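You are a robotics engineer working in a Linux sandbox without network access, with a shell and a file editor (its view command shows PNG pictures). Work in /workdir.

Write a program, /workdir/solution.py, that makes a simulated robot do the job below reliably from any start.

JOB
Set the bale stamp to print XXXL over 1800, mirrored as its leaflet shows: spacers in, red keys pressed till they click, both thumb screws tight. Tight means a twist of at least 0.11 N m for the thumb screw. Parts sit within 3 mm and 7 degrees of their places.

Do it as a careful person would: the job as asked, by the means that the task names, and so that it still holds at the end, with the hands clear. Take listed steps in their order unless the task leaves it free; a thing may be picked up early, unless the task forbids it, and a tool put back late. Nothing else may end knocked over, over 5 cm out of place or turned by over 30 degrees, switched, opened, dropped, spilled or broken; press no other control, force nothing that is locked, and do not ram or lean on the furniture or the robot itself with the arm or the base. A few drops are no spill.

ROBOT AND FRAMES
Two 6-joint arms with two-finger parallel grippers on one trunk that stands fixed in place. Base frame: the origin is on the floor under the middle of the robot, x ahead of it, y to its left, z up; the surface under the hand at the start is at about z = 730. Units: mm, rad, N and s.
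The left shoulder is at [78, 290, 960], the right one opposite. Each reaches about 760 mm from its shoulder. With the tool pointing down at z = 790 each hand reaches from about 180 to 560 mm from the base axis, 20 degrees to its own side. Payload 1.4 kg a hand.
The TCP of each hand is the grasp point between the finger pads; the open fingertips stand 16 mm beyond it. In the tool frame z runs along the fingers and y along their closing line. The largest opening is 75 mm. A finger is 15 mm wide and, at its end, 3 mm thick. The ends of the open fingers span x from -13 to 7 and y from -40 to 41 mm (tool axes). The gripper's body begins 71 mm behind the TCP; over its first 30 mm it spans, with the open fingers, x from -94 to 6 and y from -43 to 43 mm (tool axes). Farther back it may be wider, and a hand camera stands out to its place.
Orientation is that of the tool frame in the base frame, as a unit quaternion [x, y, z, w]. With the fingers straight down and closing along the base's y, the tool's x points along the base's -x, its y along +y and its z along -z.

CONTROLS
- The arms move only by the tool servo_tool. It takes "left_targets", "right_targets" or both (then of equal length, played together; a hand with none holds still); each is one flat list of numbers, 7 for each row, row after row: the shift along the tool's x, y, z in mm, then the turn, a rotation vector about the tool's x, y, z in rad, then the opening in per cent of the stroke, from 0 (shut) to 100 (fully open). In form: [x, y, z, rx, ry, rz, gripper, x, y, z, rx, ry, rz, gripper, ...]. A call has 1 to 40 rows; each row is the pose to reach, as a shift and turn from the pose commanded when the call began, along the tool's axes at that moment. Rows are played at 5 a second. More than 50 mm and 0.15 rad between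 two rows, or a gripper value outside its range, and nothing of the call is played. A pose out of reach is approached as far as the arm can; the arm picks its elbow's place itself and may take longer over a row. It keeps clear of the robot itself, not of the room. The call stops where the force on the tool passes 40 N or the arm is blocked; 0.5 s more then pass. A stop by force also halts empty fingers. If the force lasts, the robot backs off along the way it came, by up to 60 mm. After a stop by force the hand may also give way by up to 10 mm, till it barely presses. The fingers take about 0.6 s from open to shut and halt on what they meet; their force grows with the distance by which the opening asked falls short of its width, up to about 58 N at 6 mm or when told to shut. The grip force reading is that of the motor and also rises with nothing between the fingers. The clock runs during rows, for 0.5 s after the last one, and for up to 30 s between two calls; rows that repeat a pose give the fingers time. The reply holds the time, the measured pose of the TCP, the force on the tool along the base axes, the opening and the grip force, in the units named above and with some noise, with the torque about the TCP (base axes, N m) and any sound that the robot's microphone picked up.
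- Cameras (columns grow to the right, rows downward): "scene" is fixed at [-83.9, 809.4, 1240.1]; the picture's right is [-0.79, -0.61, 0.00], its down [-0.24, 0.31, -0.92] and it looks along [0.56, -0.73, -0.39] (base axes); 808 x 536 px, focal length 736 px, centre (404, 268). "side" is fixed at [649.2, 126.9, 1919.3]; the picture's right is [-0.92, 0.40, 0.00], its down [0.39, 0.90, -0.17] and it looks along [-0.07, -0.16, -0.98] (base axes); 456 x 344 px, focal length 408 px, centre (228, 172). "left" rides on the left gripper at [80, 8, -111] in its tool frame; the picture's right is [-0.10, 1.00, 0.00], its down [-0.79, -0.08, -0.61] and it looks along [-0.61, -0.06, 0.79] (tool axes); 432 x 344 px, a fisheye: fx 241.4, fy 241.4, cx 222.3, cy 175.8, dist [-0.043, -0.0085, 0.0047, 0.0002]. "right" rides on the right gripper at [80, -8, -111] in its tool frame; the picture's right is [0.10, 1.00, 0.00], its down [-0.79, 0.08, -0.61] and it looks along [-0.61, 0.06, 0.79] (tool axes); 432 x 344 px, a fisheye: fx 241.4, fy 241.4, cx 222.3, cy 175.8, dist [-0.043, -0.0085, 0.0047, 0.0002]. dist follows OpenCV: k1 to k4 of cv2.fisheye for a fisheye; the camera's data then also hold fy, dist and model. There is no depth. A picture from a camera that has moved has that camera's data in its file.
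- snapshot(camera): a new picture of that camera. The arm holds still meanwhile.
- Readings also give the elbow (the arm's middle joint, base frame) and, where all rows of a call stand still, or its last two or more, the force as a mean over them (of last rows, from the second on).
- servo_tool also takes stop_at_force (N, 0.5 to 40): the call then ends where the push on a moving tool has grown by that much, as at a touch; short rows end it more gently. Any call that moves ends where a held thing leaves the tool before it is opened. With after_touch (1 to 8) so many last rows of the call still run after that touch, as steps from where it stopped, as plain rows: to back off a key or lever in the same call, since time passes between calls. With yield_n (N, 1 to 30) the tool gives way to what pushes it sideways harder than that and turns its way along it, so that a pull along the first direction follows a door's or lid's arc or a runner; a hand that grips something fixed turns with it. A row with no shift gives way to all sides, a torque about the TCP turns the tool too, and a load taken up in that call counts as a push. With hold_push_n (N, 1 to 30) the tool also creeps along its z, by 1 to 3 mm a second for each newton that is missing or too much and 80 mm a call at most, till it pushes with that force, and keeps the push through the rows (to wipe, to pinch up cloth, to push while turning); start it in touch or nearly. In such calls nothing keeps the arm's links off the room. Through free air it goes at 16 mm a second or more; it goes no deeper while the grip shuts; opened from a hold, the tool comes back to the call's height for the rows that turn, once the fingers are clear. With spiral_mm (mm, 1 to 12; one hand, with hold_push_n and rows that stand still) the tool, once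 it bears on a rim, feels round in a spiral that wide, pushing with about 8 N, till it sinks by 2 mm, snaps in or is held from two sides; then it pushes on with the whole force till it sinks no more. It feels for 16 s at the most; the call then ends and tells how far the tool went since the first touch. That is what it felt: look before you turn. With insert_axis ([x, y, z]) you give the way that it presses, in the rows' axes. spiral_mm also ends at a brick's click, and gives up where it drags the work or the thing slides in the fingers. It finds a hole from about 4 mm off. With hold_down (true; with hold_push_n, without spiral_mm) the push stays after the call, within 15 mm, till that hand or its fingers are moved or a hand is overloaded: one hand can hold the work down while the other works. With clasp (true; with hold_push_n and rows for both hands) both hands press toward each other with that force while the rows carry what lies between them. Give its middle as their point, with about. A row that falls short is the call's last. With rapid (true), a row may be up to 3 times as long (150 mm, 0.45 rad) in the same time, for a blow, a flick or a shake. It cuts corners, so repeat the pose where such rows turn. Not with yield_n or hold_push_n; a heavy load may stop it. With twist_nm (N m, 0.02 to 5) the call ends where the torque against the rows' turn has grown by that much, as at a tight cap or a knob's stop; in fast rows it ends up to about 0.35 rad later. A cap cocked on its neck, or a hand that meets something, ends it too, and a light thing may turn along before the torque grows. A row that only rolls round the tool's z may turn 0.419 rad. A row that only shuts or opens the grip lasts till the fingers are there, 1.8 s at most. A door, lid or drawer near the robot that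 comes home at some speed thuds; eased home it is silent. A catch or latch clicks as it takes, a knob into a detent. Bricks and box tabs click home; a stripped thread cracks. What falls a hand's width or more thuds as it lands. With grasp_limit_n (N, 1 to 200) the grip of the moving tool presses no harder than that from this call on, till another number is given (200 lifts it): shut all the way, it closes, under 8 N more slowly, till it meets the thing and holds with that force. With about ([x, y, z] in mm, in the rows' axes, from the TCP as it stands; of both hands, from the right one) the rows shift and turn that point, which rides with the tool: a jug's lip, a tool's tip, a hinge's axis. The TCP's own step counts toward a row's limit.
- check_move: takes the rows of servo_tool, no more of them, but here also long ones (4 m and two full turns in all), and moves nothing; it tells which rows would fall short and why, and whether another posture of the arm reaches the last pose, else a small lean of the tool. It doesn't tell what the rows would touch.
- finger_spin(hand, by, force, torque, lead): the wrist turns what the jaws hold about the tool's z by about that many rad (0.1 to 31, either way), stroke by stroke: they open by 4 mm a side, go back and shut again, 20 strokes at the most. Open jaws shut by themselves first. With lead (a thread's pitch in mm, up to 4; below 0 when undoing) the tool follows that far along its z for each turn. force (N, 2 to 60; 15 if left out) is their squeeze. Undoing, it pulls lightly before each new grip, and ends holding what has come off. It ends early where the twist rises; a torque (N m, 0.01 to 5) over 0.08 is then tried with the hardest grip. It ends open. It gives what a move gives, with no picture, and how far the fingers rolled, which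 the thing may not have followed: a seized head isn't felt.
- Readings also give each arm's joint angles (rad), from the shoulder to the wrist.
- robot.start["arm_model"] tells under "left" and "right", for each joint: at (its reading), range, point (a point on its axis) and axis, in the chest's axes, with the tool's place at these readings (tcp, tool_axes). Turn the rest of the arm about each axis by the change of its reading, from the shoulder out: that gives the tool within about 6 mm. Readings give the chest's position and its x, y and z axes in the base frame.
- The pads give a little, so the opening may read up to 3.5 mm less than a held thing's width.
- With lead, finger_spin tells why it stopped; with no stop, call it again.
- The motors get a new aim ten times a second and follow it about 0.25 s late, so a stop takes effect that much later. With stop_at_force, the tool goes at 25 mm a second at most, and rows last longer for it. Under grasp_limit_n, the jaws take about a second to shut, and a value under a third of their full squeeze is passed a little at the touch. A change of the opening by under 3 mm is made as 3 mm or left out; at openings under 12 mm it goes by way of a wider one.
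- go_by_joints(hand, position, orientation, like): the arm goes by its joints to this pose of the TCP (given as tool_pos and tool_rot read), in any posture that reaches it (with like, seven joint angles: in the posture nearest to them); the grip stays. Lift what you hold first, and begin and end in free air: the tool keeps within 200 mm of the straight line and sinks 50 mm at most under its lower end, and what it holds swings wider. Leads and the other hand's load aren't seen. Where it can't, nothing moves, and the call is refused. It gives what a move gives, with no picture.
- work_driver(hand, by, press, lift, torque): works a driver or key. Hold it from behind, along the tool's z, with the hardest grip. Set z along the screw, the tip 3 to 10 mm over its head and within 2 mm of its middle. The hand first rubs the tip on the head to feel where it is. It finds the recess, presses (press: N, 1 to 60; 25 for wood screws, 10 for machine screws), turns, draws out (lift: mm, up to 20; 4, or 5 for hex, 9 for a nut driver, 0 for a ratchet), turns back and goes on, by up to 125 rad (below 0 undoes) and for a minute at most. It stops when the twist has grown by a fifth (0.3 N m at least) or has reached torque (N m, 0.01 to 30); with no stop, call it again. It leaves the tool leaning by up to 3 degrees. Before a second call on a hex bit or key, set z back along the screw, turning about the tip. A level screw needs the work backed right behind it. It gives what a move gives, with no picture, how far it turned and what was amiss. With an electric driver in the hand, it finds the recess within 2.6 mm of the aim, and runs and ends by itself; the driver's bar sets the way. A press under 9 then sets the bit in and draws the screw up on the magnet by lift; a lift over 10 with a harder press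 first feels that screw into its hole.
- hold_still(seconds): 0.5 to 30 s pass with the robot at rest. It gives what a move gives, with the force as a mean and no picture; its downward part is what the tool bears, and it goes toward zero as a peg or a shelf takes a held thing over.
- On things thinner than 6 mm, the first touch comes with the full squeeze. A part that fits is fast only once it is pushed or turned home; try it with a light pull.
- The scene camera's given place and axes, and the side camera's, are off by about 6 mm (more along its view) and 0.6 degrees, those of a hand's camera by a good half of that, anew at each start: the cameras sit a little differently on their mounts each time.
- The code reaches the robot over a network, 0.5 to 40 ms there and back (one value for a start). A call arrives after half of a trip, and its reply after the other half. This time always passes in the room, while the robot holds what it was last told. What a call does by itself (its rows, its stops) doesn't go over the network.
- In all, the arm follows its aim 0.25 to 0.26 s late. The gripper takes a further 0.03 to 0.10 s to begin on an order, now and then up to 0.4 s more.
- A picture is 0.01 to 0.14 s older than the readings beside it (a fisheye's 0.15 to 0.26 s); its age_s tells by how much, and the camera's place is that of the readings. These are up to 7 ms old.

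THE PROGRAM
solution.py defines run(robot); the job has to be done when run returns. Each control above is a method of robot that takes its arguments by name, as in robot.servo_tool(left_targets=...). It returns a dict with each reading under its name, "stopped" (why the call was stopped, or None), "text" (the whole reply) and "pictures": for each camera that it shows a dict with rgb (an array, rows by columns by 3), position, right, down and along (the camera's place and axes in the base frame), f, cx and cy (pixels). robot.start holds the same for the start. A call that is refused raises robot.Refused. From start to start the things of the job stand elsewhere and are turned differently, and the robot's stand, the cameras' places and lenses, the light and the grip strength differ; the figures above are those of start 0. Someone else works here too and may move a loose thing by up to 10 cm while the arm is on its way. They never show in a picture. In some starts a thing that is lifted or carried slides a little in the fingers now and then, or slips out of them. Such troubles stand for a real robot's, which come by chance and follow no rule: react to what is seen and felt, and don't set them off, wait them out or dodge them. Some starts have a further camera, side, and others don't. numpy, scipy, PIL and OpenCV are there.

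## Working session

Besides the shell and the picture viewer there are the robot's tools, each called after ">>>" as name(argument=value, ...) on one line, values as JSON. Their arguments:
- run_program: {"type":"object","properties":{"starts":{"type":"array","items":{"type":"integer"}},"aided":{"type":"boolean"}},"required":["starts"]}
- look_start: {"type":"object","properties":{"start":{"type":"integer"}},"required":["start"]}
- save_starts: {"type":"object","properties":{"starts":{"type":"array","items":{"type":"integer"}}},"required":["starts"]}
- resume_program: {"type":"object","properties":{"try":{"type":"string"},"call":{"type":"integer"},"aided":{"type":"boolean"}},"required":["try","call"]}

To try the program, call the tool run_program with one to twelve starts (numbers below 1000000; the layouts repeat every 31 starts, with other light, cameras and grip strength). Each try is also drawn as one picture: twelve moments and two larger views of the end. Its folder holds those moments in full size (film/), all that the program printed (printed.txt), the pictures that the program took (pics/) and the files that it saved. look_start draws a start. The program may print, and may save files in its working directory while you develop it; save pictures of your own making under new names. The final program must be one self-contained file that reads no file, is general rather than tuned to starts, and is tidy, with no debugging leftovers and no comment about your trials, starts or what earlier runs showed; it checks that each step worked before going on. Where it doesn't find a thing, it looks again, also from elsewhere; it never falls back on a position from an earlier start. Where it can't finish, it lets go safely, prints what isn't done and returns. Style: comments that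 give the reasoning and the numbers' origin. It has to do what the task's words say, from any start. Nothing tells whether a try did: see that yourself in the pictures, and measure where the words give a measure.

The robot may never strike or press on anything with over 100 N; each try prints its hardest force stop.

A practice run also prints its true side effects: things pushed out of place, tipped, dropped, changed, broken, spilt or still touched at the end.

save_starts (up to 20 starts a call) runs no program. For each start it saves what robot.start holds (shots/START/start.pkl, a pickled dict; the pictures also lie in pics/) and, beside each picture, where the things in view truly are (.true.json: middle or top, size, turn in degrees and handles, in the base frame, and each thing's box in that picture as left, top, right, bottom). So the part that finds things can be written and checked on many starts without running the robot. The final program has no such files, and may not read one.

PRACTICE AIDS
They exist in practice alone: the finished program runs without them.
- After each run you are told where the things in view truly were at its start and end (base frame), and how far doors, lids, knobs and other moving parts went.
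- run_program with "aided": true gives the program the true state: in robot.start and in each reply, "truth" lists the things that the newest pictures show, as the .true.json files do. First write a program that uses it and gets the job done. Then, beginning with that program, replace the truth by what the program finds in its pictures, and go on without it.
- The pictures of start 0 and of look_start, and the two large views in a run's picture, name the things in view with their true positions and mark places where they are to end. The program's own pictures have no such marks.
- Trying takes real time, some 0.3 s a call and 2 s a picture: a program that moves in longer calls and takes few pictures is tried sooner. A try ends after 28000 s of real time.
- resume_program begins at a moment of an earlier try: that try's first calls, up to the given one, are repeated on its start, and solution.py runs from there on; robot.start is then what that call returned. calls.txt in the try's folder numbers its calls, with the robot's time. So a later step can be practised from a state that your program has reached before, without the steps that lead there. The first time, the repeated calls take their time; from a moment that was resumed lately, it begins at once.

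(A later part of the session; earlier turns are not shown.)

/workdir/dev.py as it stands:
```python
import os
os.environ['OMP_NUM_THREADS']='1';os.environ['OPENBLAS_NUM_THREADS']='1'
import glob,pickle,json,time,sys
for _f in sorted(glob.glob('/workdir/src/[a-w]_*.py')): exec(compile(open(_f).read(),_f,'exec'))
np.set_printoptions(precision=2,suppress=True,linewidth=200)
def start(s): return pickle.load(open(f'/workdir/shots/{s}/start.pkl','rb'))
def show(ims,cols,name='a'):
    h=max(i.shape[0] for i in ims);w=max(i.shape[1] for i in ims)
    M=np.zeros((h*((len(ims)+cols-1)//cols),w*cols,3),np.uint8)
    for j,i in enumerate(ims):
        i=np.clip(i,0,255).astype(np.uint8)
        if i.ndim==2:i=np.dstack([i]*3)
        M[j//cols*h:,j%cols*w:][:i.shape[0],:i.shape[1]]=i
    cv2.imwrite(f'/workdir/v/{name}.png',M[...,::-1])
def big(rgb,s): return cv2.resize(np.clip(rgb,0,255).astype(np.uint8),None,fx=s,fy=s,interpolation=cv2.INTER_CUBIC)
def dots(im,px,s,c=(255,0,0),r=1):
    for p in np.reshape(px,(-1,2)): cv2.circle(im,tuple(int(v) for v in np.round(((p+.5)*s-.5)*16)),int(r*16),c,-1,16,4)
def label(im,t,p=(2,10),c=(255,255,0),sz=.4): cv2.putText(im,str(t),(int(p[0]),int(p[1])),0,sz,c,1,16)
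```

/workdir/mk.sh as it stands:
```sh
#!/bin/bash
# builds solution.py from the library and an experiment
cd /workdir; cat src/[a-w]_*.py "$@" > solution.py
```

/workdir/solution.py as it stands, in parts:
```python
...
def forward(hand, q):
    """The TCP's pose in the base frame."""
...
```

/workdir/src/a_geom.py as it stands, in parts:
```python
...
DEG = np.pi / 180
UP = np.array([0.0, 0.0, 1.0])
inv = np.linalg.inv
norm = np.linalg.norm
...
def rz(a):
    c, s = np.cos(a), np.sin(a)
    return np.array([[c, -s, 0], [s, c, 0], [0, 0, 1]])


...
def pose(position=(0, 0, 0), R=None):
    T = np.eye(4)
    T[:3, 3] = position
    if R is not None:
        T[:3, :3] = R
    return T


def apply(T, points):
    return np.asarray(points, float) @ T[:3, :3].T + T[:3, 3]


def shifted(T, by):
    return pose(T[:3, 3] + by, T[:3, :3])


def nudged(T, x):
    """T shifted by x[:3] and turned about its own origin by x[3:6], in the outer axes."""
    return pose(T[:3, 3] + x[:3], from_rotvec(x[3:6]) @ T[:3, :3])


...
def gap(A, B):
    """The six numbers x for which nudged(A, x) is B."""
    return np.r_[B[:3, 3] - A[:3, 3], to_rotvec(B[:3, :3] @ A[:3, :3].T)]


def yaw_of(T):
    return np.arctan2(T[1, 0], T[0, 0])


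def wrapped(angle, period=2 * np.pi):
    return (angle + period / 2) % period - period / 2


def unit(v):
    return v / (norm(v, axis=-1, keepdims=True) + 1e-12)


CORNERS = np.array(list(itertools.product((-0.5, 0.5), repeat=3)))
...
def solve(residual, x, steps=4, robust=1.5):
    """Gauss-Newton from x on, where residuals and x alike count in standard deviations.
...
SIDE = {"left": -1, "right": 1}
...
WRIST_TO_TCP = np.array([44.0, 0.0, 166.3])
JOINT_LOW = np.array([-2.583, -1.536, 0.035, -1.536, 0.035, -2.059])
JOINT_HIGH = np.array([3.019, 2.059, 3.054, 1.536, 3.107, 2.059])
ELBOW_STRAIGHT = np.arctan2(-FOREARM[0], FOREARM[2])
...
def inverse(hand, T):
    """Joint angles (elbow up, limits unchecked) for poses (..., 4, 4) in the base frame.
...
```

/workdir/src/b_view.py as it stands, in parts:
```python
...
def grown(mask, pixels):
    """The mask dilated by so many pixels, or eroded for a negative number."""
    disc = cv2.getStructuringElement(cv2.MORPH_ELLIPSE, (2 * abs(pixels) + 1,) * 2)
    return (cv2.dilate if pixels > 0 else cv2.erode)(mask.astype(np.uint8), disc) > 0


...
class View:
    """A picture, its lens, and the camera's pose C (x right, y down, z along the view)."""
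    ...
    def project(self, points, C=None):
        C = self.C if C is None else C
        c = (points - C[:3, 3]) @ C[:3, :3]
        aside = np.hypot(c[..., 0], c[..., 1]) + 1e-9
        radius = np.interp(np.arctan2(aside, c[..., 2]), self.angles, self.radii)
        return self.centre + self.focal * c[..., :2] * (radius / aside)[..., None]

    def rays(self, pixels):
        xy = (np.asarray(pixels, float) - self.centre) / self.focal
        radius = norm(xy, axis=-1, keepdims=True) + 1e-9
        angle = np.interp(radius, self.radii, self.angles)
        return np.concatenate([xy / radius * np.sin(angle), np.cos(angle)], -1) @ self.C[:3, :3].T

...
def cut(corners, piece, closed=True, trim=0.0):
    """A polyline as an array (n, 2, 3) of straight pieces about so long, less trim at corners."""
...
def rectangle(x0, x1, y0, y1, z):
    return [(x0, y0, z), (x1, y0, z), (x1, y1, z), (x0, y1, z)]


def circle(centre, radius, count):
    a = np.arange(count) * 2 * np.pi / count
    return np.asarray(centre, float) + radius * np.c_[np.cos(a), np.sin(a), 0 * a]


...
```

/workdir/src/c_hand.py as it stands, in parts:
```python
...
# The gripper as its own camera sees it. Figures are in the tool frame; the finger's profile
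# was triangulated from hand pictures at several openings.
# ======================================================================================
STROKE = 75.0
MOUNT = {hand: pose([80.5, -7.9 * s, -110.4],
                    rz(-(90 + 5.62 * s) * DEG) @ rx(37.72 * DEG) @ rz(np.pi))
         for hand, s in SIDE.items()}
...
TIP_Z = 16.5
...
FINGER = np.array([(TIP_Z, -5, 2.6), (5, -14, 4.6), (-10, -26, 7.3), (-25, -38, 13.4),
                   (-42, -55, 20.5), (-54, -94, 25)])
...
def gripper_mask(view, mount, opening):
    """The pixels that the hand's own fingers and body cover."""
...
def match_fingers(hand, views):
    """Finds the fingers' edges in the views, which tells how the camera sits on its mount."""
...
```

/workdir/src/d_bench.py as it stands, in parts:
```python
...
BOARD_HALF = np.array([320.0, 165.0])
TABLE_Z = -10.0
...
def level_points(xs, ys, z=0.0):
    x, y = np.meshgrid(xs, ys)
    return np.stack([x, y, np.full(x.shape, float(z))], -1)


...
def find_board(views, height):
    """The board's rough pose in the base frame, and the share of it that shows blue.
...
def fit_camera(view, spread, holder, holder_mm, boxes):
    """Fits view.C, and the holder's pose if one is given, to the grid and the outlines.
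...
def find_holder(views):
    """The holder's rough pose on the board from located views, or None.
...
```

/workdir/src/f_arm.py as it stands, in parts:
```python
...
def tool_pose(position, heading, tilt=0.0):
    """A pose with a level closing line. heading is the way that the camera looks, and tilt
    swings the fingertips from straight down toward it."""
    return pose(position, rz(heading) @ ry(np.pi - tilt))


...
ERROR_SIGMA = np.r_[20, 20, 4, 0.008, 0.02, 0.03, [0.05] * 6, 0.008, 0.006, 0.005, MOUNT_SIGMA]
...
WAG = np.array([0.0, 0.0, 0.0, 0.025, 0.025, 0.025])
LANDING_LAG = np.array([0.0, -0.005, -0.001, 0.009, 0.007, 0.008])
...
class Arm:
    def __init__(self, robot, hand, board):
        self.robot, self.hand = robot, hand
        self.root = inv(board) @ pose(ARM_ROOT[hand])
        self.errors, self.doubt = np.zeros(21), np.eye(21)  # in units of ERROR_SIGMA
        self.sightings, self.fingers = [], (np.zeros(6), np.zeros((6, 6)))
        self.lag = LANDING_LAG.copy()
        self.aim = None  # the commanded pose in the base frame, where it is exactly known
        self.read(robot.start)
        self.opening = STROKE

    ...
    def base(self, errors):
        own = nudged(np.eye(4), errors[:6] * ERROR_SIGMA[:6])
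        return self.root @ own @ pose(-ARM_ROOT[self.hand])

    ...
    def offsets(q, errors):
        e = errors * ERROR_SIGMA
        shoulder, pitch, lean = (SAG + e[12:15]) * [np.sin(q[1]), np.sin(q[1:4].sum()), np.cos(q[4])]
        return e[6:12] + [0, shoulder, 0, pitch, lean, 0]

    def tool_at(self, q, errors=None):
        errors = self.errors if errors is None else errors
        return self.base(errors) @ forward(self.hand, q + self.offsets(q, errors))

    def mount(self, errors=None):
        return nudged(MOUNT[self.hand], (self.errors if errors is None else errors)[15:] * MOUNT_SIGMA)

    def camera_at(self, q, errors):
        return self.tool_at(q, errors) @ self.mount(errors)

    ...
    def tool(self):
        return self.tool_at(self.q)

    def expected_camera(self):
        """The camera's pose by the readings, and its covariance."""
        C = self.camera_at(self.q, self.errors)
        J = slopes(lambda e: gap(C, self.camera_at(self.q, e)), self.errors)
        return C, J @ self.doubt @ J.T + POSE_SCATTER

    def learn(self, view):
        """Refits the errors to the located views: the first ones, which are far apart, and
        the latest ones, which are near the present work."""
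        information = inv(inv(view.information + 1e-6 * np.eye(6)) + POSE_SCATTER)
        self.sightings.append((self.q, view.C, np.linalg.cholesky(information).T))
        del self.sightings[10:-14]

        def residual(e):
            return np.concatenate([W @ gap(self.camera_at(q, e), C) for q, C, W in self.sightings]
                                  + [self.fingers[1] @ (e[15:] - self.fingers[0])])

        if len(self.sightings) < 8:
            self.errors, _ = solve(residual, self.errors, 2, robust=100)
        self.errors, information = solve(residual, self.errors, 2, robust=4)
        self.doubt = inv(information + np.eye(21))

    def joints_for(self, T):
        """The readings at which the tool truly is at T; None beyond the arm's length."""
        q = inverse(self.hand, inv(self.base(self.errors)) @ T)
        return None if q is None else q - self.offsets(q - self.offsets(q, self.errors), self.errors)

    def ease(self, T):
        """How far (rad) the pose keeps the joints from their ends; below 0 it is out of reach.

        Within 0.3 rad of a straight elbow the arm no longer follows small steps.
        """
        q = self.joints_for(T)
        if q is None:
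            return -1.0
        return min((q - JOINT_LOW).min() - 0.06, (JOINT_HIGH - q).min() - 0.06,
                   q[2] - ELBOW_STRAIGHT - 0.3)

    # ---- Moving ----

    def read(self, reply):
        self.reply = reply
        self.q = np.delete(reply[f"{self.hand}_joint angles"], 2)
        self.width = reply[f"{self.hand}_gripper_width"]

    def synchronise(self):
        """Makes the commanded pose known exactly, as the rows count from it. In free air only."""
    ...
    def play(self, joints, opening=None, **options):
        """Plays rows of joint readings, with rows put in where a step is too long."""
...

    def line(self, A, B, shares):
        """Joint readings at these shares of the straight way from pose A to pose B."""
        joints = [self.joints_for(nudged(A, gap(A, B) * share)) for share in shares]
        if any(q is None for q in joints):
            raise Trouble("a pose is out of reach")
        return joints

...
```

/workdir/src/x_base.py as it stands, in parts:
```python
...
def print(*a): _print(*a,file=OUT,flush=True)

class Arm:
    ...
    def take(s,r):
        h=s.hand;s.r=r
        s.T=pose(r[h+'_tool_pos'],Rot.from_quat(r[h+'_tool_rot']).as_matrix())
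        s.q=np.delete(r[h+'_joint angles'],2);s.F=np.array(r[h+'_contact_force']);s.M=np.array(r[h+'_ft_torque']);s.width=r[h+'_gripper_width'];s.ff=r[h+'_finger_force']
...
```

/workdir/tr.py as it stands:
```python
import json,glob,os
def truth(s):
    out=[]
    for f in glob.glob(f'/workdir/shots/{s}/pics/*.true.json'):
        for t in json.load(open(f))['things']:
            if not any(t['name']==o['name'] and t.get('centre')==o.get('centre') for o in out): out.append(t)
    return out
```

View /workdir/v/a.png

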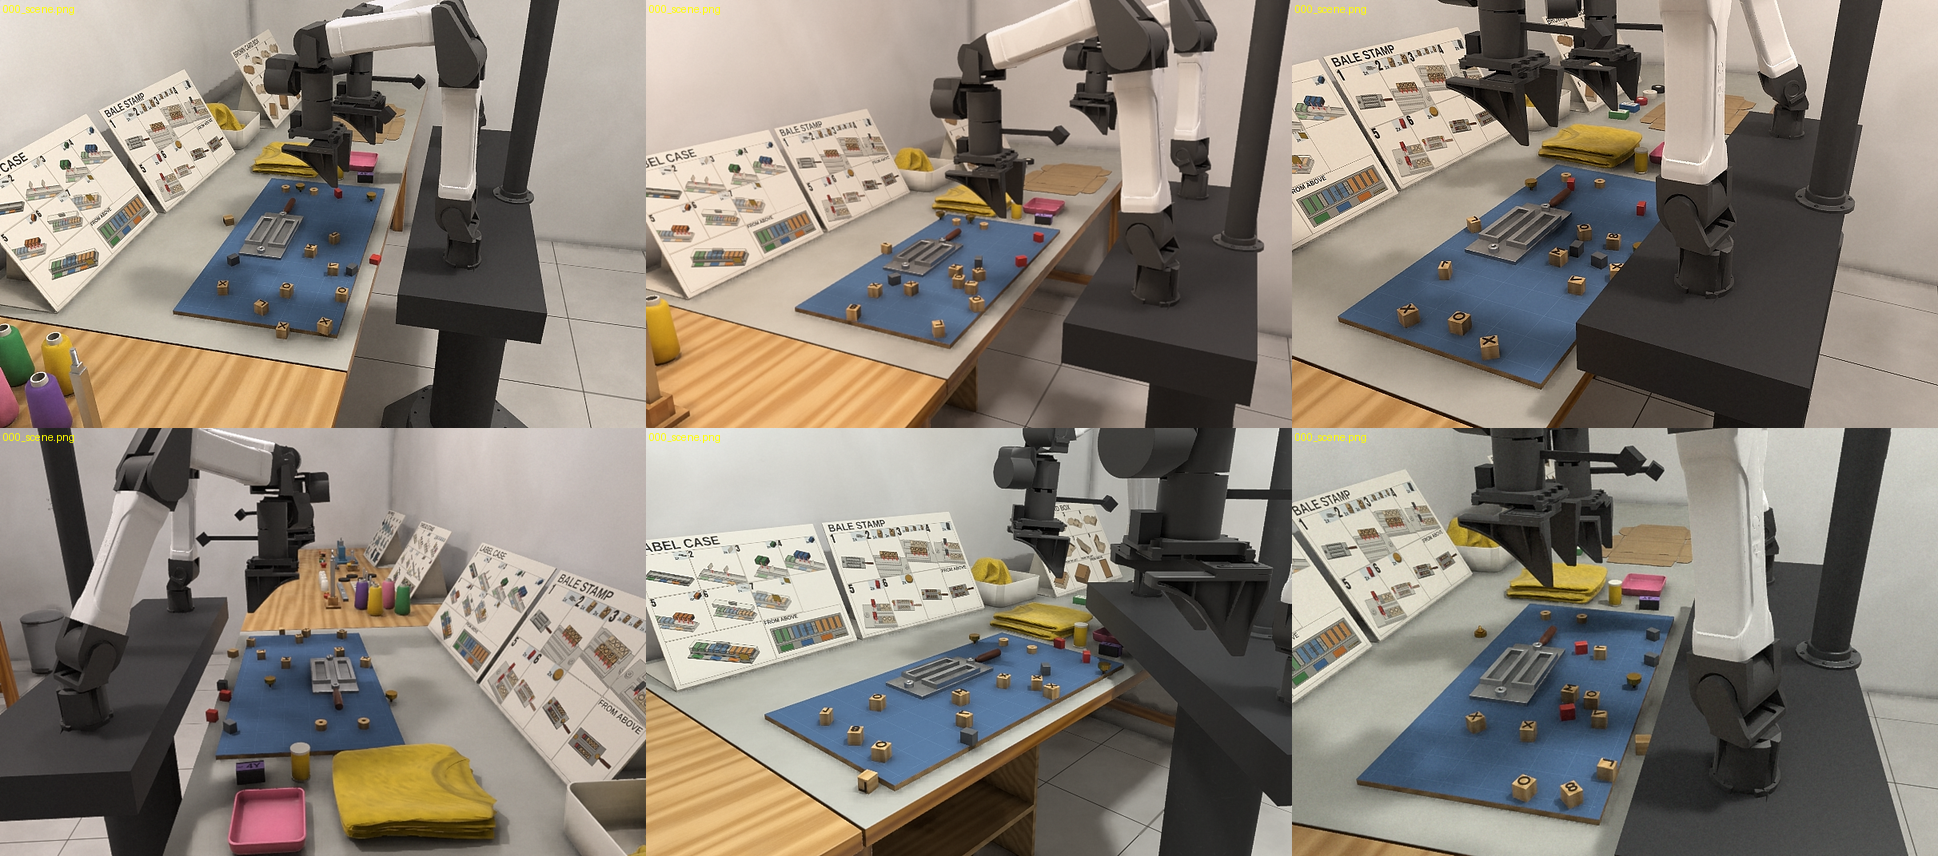

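```bash
cd /workdir && cat >> src/c_hand.py <<'EOF'
def hand_points(hand, opening, spare):
    """Points all over the hand, for keeping it off things: spare mm clear of the fingertips
    and more farther up, where an error of angle adds to that."""
    points = []
    for z in (TIP_Z, 12, 6, 0, -8, -16, -25, -34, -42, -48, -54, -66):
        back, outer = (np.interp(-z, -FINGER[:, 0], FINGER[:, k]) for k in (1, 2))
        clear = spare + 0.05 * (TIP_Z - z)
        xs = np.linspace(back - clear, 6.8 + clear, 2 + int(-back / 14))
        ys = np.linspace(0, outer + clear, 2 + int(outer / 14))
        points += [(x, side * (opening / 2 + y), z) for x in xs for y in ys for side in (-1, 1)]
    palm = level_points(np.linspace(-98, 10, 7), np.linspace(-45, 45, 7), -66).reshape(-1, 3)
    camera = MOUNT[hand][:3, 3]
    boom = np.linspace((-10, 0, -98), camera + 12 * UP, 8)
    housing = [apply(MOUNT[hand], np.array(c) * 14) for c in itertools.product((-1, 0, 1), repeat=3)]
    motors = [circle((-WRIST_TO_TCP[0], 0, z), r, 8) for z, r in ((-120, 40), (-166, 70))]
    return np.vstack([points, palm, boom, housing, *motors])


EOF
cat > t10.py <<'EOF'
from dev import *
o=[]
for s in (12,17,6,28):
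    d=start(s);v=View(d['pictures']['scene']);im=big(d['pictures']['scene']['rgb']*1.2,1.15)
    for z in (893,833):dots(im,v.project(cut(rectangle(-80,140,-450,450,z),10)[:,0]),1.15,(255,255,0))
    for h in SIDE:
        T=pose(d[h+'_tool_pos'],Rotation.from_quat(d[h+'_tool_rot']).as_matrix());P=hand_points(h,75,0)
        if (h=='left')!=(s==17):dots(im,v.project(apply(T,P)),1.15,r=.7)
    o.append(im)
print(len(P));show(o,2)
EOF
python3 t10.py
```

```text
378
```

View /workdir/v/a.png

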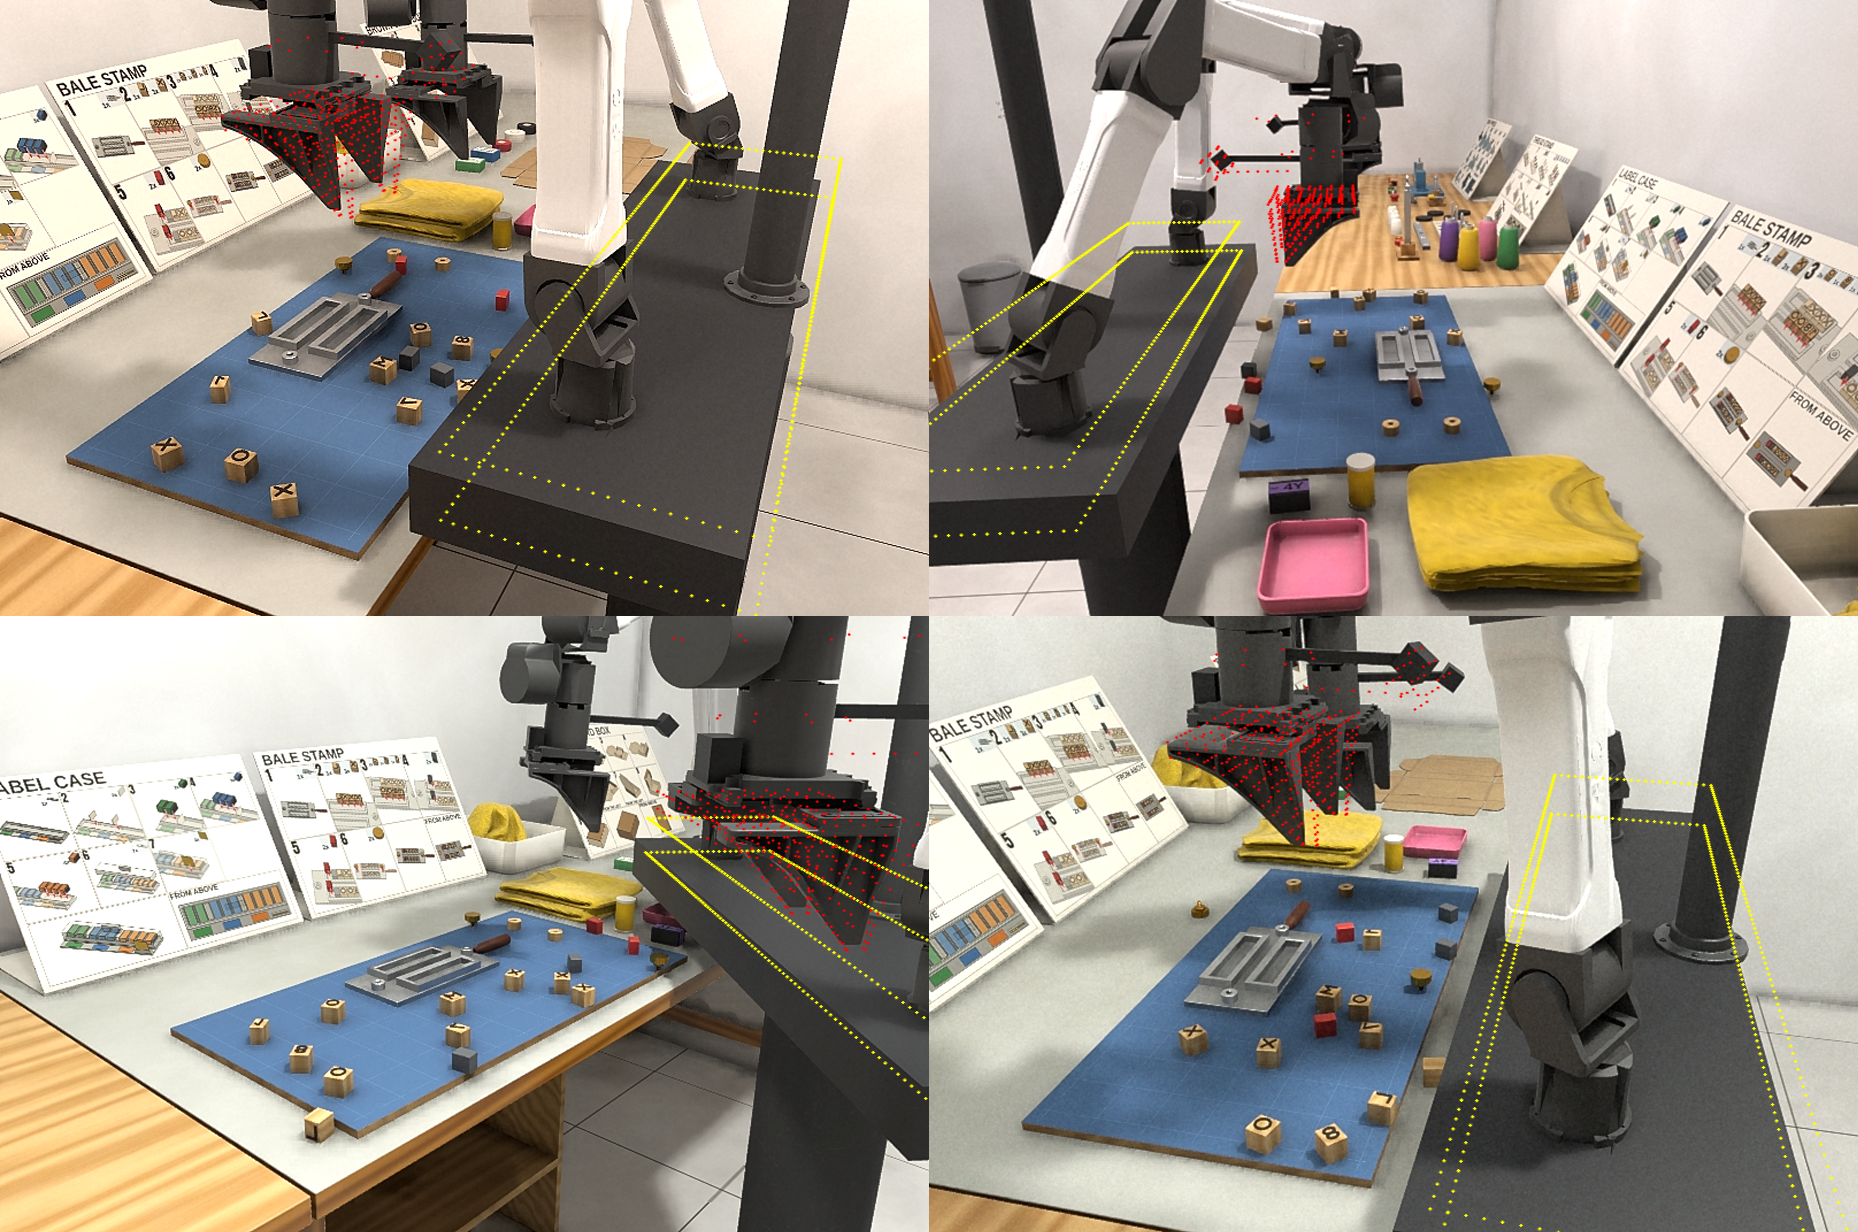

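```bash
cd /workdir && cat > t10.py <<'EOF'
from dev import *
def tri(*obs):
    A=np.zeros((3,3));b=np.zeros(3)
    for s,p in obs:
        v=View(start(s)['pictures']['scene']);d=v.rays(np.array(p)/1.15);M=np.eye(3)-np.outer(d,d);A+=M;b+=M@v.C[:3,3]
    return np.linalg.solve(A,b)
print(tri((12,(409,461)),(17,(328,243))),tri((12,(410,530)),(17,(328,275))))
print(tri((6,(633,224)),(17,(190,494))),tri((6,(633,257)),(17,(197,558))))
from tr import *
# unnamed neighbours in the board's frame
B={0:(485,50),1:(485,-50),7:(535,50),12:(385,100),17:(385,100),28:(385,-50),22:(485,-100),11:(535,150),9:(535,-50)}
seen={}
for s,b in B.items():
    for t in truth(s):
        if not any(k in t['name'] for k in ('type','spacer','key','screw')) and t.get('centre'):
            seen.setdefault(t['name'],[]).append((tuple(int(v) for v in apply(inv(pose([*b,740],rz(-np.pi/2))),t['centre']).round()),tuple(t['size'])))
for k,v in seen.items():print(k,set(v))
EOF
python3 t10.py
```

```text
[178.49 422.12 854.25] [176.46 423.07 787.91]
[ 169.38 -432.99  856.1 ] [ 166.62 -437.06  796.1 ]
spare label bundle {((378, -100, 2), (28.0, 45.0, 24.0))}
thread reel {((380, -20, 17), (31.0, 31.0, 55.0))}
blue work board {((0, 0, 2), (640.0, 330.0, 24.0))}
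small square tray {((490, -65, 1), (110.0, 100.0, 22.0))}
```

```bash
cd /workdir && python3 - <<'EOF'
s=open('src/f_arm.py').read()
s=s.replace("""        self.lag = LANDING_LAG.copy()
""","""        self.local = np.eye(4)  # what the last view showed beyond the model, good near that pose
        self.lag = LANDING_LAG.copy()
""")
s=s.replace("        return self.tool_at(self.q)\n","        return self.local @ self.tool_at(self.q)\n")
s=s.replace("""        self.doubt = inv(information + np.eye(21))
""","""        self.doubt = inv(information + np.eye(21))
        self.local = view.C @ inv(self.camera_at(self.q, self.errors))
""")
i=s.index("    def joints_for(");j=s.index("    # ---- Moving ----")
s=s[:i]+'''    def joints_for(self, T):
        """The readings at which the tool truly is at T."""
        q = inverse(self.hand, inv(self.local @ self.base(self.errors)) @ T)
        return q - self.offsets(q - self.offsets(q, self.errors), self.errors)

    def ease(self, T):
        """How far (rad) poses keep the joints from their ends; below 0 they are out of reach.

        Within 0.3 rad of a straight elbow the arm no longer follows small steps.
        """
        q = inverse(self.hand, inv(self.base(self.errors)) @ T)
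        bend = q[..., 2] - ELBOW_STRAIGHT
        q = q - (self.errors * ERROR_SIGMA)[6:12]
        room = np.minimum(q - JOINT_LOW, JOINT_HIGH - q).min(-1)
        return np.minimum(room - 0.07, np.minimum(bend, q[..., 2] - ELBOW_STRAIGHT) - 0.3)

'''+s[j:]
i=s.index("    def line(self")
s=s[:i]+'''    def line(self, A, B, step=25.0):
        """Joint readings along the straight way from pose A (left out) to pose B."""
        way = gap(A, B)
        count = int(max(norm(way[:3]) / step, norm(way[3:]) / 0.12)) + 1
        return [self.joints_for(nudged(A, way * k / count)) for k in range(1, count + 1)]

    def swing(self, A, B):
        """Joint readings from A to B, easing in and out, never lower than the straight line."""
        first, last = self.joints_for(A), self.joints_for(B)
        count = int(max(norm(gap(A, B)[:3]) / 30, np.abs(last - first).max() / 0.13)) + 1
        joints = []
        for share in np.arange(1, count + 1) / count:
            share -= 0.08 * np.sin(2 * np.pi * share)
            q = first + (last - first) * share
            here = self.local @ self.tool_at(q)
            dip = np.interp(share, (0, 1), (A[2, 3], B[2, 3])) - here[2, 3]
            raised = shifted(here, max(dip, 0) * UP)
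            joints.append(self.joints_for(raised) if self.ease(raised) > 0 else q)
        return joints

    def move(self, T, step=25.0, **options):
        """Goes straight to T, to within the 2 or 3 mm that friction leaves."""
        joints = self.line(self.tool, T, step)
        return self.play(joints + joints[-1:], **options)

    def land(self, T, height=12.0, lead=None, free=True, **options):
        """Comes down on T from that height, to about half a millimetre, after the rows of lead.

        A landing in free air also teaches the lag. Returns by how much the tool is off."""
        top, low = shifted(T, height * UP), shifted(T, min(height, 12) * UP)
        wagged = pose(top[:3, 3], (self.local @ self.tool_at(self.joints_for(top) + WAG))[:3, :3])
        joints = (self.line(self.tool, top) if lead is None else lead)[:-1]
        joints += [self.joints_for(nudged(wagged, gap(wagged, top) * k)) for k in (0, 0, 0.5, 1)]
        joints += self.line(top, low, 8) if height > 12 else []
        joints += [self.joints_for(shifted(T, h * UP)) for h in (9, 6, 4, 2, 0, 0) if h < height]
        if self.play([q - self.lag for q in joints], **options) and free:
            self.lag += 0.4 * np.clip(self.q - joints[-1], -0.015, 0.015)
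        return self.tool[:3, 3] - T[:3, 3]

    def grip(self, opening, rows=3, **options):
        return self.play([inverse(self.hand, self.aim)] * rows, opening, **options)


'''
open('src/f_arm.py','w').write(s)
EOF
cat > src/g_room.py <<'EOF'
# ======================================================================================
# What is in the way: a map of heights over the board's plane. Hands come and go
# vertically, so a pose that is clear has a clear approach too.
# ======================================================================================

CELL, MAP_HALF = 2.0, np.array([700.0, 600.0])
# The slab that the arms stand on, in the base frame: measured in scene pictures, plus 8 mm.
SLAB = (pose([0, 0, 0]), (2 * 180, 2 * 440, 2 * 863))


class HeightMap:
    def __init__(self, z=None):
        self.z = np.full((2 * MAP_HALF[::-1] / CELL).astype(int), TABLE_Z, np.float32) if z is None else z

    def copy(self):
        return HeightMap(self.z.copy())

    @staticmethod
    def cells(points):
        return (np.asarray(points)[..., :2] + MAP_HALF) / CELL

    def add(self, T, size):
        """Raises the map under a box to the box's top."""
        corners = apply(T, CORNERS * size)
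        hull = cv2.convexHull(np.round(self.cells(corners) * 16).astype(np.int32))
        under = cv2.fillConvexPoly(np.zeros(self.z.shape, np.uint8), hull, 1, shift=4) > 0
        self.z[under] = np.maximum(self.z[under], corners[:, 2].max())
        return self

    def at(self, points):
        i = np.clip(self.cells(points) + 0.5, 0, np.array(self.z.shape[::-1]) - 1).astype(int)
        return self.z[i[..., 1], i[..., 0]]

    def headroom(self, poses, points):
        """For each of the poses (..., 4, 4), how far its lowest point stays above the map."""
        placed = points @ np.swapaxes(poses[..., :3, :3], -1, -2) + poses[..., None, :3, 3]
        return (placed[..., 2] - self.at(placed)).min(-1)


EOF
cat > src/h_bench.py <<'EOF'
# ======================================================================================
# Looking and getting about
# ======================================================================================

TRAVEL_Z = 75.0  # a carried part then passes 10 mm over a screw that stands in the holder
HEADINGS = np.arange(24) * 15 * DEG


class Bench:
    """The robot's two arms and all that they have seen."""

    def __init__(self, robot):
        self.robot = robot
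        views = [View(p) for name, p in robot.start["pictures"].items() if name != "side"]
        self.board, _ = find_board(views, 740)
        self.arms = [Arm(robot, hand, self.board) for hand in SIDE]
        self.holder, self.parts, self.working = None, [], None
        self.fixed = HeightMap().add(pose(TABLE_Z / 2 * UP), (*2 * BOARD_HALF, -TABLE_Z))
        for arm in self.arms:
            arm.synchronise()

    def obstacles(self, *without):
        heights = self.fixed.copy()
        for arm in self.arms:
            heights.add(arm.base(arm.errors) @ SLAB[0], SLAB[1])
        return heights

    def park(self, arm):
        side = -SIDE[arm.hand]
        T = inv(self.board) @ tool_pose([340, 380 * side, 900], 0)
        arm.play(self.way(arm, T, self.obstacles()))

    def way(self, arm, T, heights):
        """Joint readings for a way up, across and down to T, as low as is clear of things."""
        start, points = arm.tool, hand_points(arm.hand, arm.opening, 3)
        for level in TRAVEL_Z + np.array([0, 35, 70, 105]):
            A, B = (shifted(P, max(level - P[2, 3], 0) * UP) for P in (start, T))
            across = arm.swing(A, B)
            if heights.headroom(np.array([arm.tool_at(q) for q in across]), points).min() > 0:
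                break
        return arm.line(start, A) + across + (arm.line(B, T) if B[2, 3] > T[2, 3] else [])

    def go(self, arm, T, **options):
        """Takes the tool to a pose in free air, with the other arm out of its way."""
        if self.working is not arm:
            self.park(self.arms[arm is self.arms[0]])
            self.working = arm
        arm.local = np.eye(4)
        return arm.land(T, lead=self.way(arm, shifted(T, 12 * UP), self.obstacles()), **options)

    def look(self, arm, holder_mm=2.0):
        """Takes a picture with the arm's camera, and locates the camera and the holder by it."""
        picture = self.robot.snapshot(camera=arm.hand)["pictures"][arm.hand]
        view = View(picture)
        view.opening = arm.width
        view.free &= ~grown(gripper_mask(view, arm.mount(), arm.width), 3 if arm.sightings else 9)
        view.C, spread = arm.expected_camera()
        holder = fit_camera(view, spread, self.holder, holder_mm, [])
        if view.holder_share > 0.4:
            self.holder = holder
        arm.learn(view)
        return view

    def viewpoint(self, target, rate, distances, aside=(0.0, -0.6, 0.6), arms=None):
        """The arm and the pose that show the target clear of the fingers and rate best.

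        rate takes the camera's places, the headings and the tilts of all candidates."""
        heights, best = self.obstacles(), (-np.inf, None, None)
        turns = list(itertools.product(HEADINGS, np.array([-25, -10, 0, 12, 25, 40, 55]) * DEG))
        heading, tilt = np.array(turns).T[..., None]
        sights = np.array([unit(np.array([-0.28, a, 1])) * d for a in aside for d in distances])
        for arm in arms or self.arms:
            camera = arm.mount()[:3, 3]
            poses = np.repeat([[tool_pose(target, *turn)] for turn in turns], len(sights), 1)
            poses[..., :3, 3] -= np.einsum("tsij,sj->tsi", poses[..., :3, :3], camera + sights)
            score = rate(poses[..., :3, :3] @ camera + poses[..., :3, 3], heading, tilt)
            score = score - 0.1 * (arm is not self.working)
            usable = (arm.ease(poses) > 0) & (arm.ease(pose(20 * UP) @ poses) > 0) & (poses[..., 2, 3] > 55)
            poses, score = poses[usable], score[usable]
            score[heights.headroom(poses, hand_points(arm.hand, STROKE, 8)) < 10] = -np.inf
            if len(score) and score.max() > best[0]:
                best = (score.max(), arm, poses[score.argmax()])
        return best[1:]

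    def tour(self):
        """Located views of the whole board and its margin, each spot from several sides."""
        views = []
        for arm in self.arms:
            s, own = SIDE[arm.hand], []
            for x, y, turn in ((85, 0, 0), (85, 150, 45), (250, 150, -30), (250, 0, 60),
                               (250, -150, -45), (85, -150, 30)):
                target = np.array([s * x, y, 0.0])
                _, T = self.viewpoint(
                    target, lambda eye, heading, tilt: -norm(eye - target, axis=-1) / 150
                    - np.abs(wrapped(heading - (90 + s * turn) * DEG)) - 1.5 * np.abs(tilt),
                    (280, 330, 380), [0], [arm])
                if T is None:
                    continue
                self.go(arm, T, opening=STROKE)
                own.append(self.look(arm))
                if len(arm.sightings) in (1, 5):
                    arm.fingers = match_fingers(arm.hand, own)
            views += own
        return views


EOF
cat > src/x_dev.py <<'EOF'
import pickle,time
np.set_printoptions(precision=2,suppress=True,linewidth=200)
LOG=[];OUT=open('out.txt','w')
def say(*a): print(*a,file=OUT,flush=True)
class S: tag='';truth={}
class Spy:
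    def __init__(s,r): s.r=r
    def __getattr__(s,k): return getattr(s.r,k)
    def snapshot(s,camera):
        r=s.r.snapshot(camera=camera);S.last=r
        for t in r.get('truth') or []: S.truth[t['name'],tuple(np.round(np.array(t['centre'])/5))]=t
        return r
def rep(A,tag):
    r=A.reply;h=A.hand
    extra={k:v for k,v in r.items() if not k.startswith(('left_','right_','chest','left joints','right joints')) and k not in('text','truth','pictures','time_s') and v is not None}
    say(tag,h[0],r['time_s'],'at',A.tool[:3,3],'F',r[h+'_contact_force'],'M',r[h+'_ft_torque'],'w',A.width,r[h+'_finger_force'],extra or '')
_look=Bench.look
def look(B,A,*a,**k):
    C=A.expected_camera()[0];v=_look(B,A,*a,**k);v.n=len(LOG)
    LOG.append(dict(cam=A.hand,pic=S.last['pictures'][A.hand],q=A.q,width=A.width,truth=S.last.get('truth'),C=v.C,H=B.holder,inf=v.information,tag=S.tag,mount=A.mount(),tool=A.tool,W=B.board))
    say('look',v.n,A.hand[0],S.tag,gap(C@inv(A.mount()),v.C@inv(A.mount()))[:3],'%.2f %.2f'%(v.board_share,v.holder_share),None if B.holder is None else gap(np.eye(4),B.holder)[[0,1,5]]*[1,1,1/DEG],A.reply['stopped'] or '')
    return v
Bench.look=look
def true_board(W):
    if abs(yaw_of(W)+np.pi/2)>.3: return pose([484,-60,740],rz(-135*DEG))
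    return pose([round((W[0,3]-35)/50)*50+35,round(W[1,3]/50)*50,740],rz(-np.pi/2))
def run(robot):
    t0=time.time()
    try: main(Spy(robot))
    finally: pickle.dump(LOG,open('log.pkl','wb'));print(round(time.time()-t0),round(time.process_time()))
EOF
cat > src/x6.py <<'EOF'
def main(robot):
    B=Bench(robot);S.tag='tour';vs=B.tour();B.holder=find_holder(vs);TB=true_board(B.board)
    B.fixed.add(pose([0,0,0]),(900,500,90))
    P=[(t,apply(inv(TB),t['centre'])) for t in list(S.truth.values()) if any(k in t['name'] for k in('x type','l type','figure','m type','spacer','key','thumb'))]
    P.sort(key=lambda p:p[1][0]);rng=np.random.default_rng(0)
    for t,p in P:
        for k in (range(4) if t['tilt']>20 else [rng.uniform(0,4)]):
            a=t['yaw']*DEG+k*np.pi/2;want=np.array([np.cos(a),np.sin(a),1 if t['tilt']>20 else 2.5]);want=unit(want)
            A,T=B.viewpoint(p,lambda eye,h,ti:unit(eye-p)@want-norm(eye-p,axis=-1)/600,(150,180,220,270))
            if A is None: say('none');continue
            B.go(A,T);S.tag=t['name'];B.look(A);LOG[-1]['target']=(t,p)
EOF
./mk.sh src/x_dev.py src/x6.py
```

```text
(no output)
```

```bash
cd /workdir && cat > dry.py <<'EOF'
# runs solution.py against a kinematic stand-in that always returns the start's pictures
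import os,sys,pickle
os.makedirs('/tmp/dry',exist_ok=True);os.chdir('/tmp/dry')
exec(compile(open('/workdir/solution.py').read(),'/workdir/solution.py','exec'))
sys.path.insert(0,'/workdir');import tr
class Fake:
    class Refused(Exception): pass
    def __init__(s,n):
        s.start=pickle.load(open(f'/workdir/shots/{n}/start.pkl','rb'));s.r=dict(s.start,stopped=None);s.truth=tr.truth(n)
        s.aim={h:forward(h,np.delete(s.start[h+'_joint angles'],2)) for h in SIDE}
    def set(s,h,T):
        s.aim[h]=T;s.r=dict(s.r);s.r[h+'_joint angles']=np.insert(inverse(h,T),2,0);return s.r
    def go_by_joints(s,hand,position,orientation,like=None): return s.set(hand,pose(position,Rotation.from_quat(orientation).as_matrix()))
    def servo_tool(s,**k):
        for h in SIDE:
            if h+'_targets' in k:
                R=np.reshape(k[h+'_targets'],(-1,7));assert len(R)<=40
                P=[np.eye(4)]+[nudged(np.eye(4),r) for r in R]
                for a,b in zip(P,P[1:]): g=gap(a,b);assert norm(g[:3])<50 and norm(g[3:])<.15,g
                s.set(h,s.aim[h]@P[-1]);s.r['time_s']+=.5+.2*len(R)
        return s.r
    def snapshot(s,camera): return dict(pictures=s.start['pictures'],truth=s.truth)
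def fit_camera(view,spread,holder,*a):
    view.information=np.eye(6);view.board_share=view.holder_share=0;return holder
f=Fake(int(sys.argv[1]));run(f);print(f.r['time_s'],len(LOG))
EOF
python3 dry.py 21; grep -c none /tmp/dry/out.txt
```

```text
9 9
305.9999999999999 46
0
```

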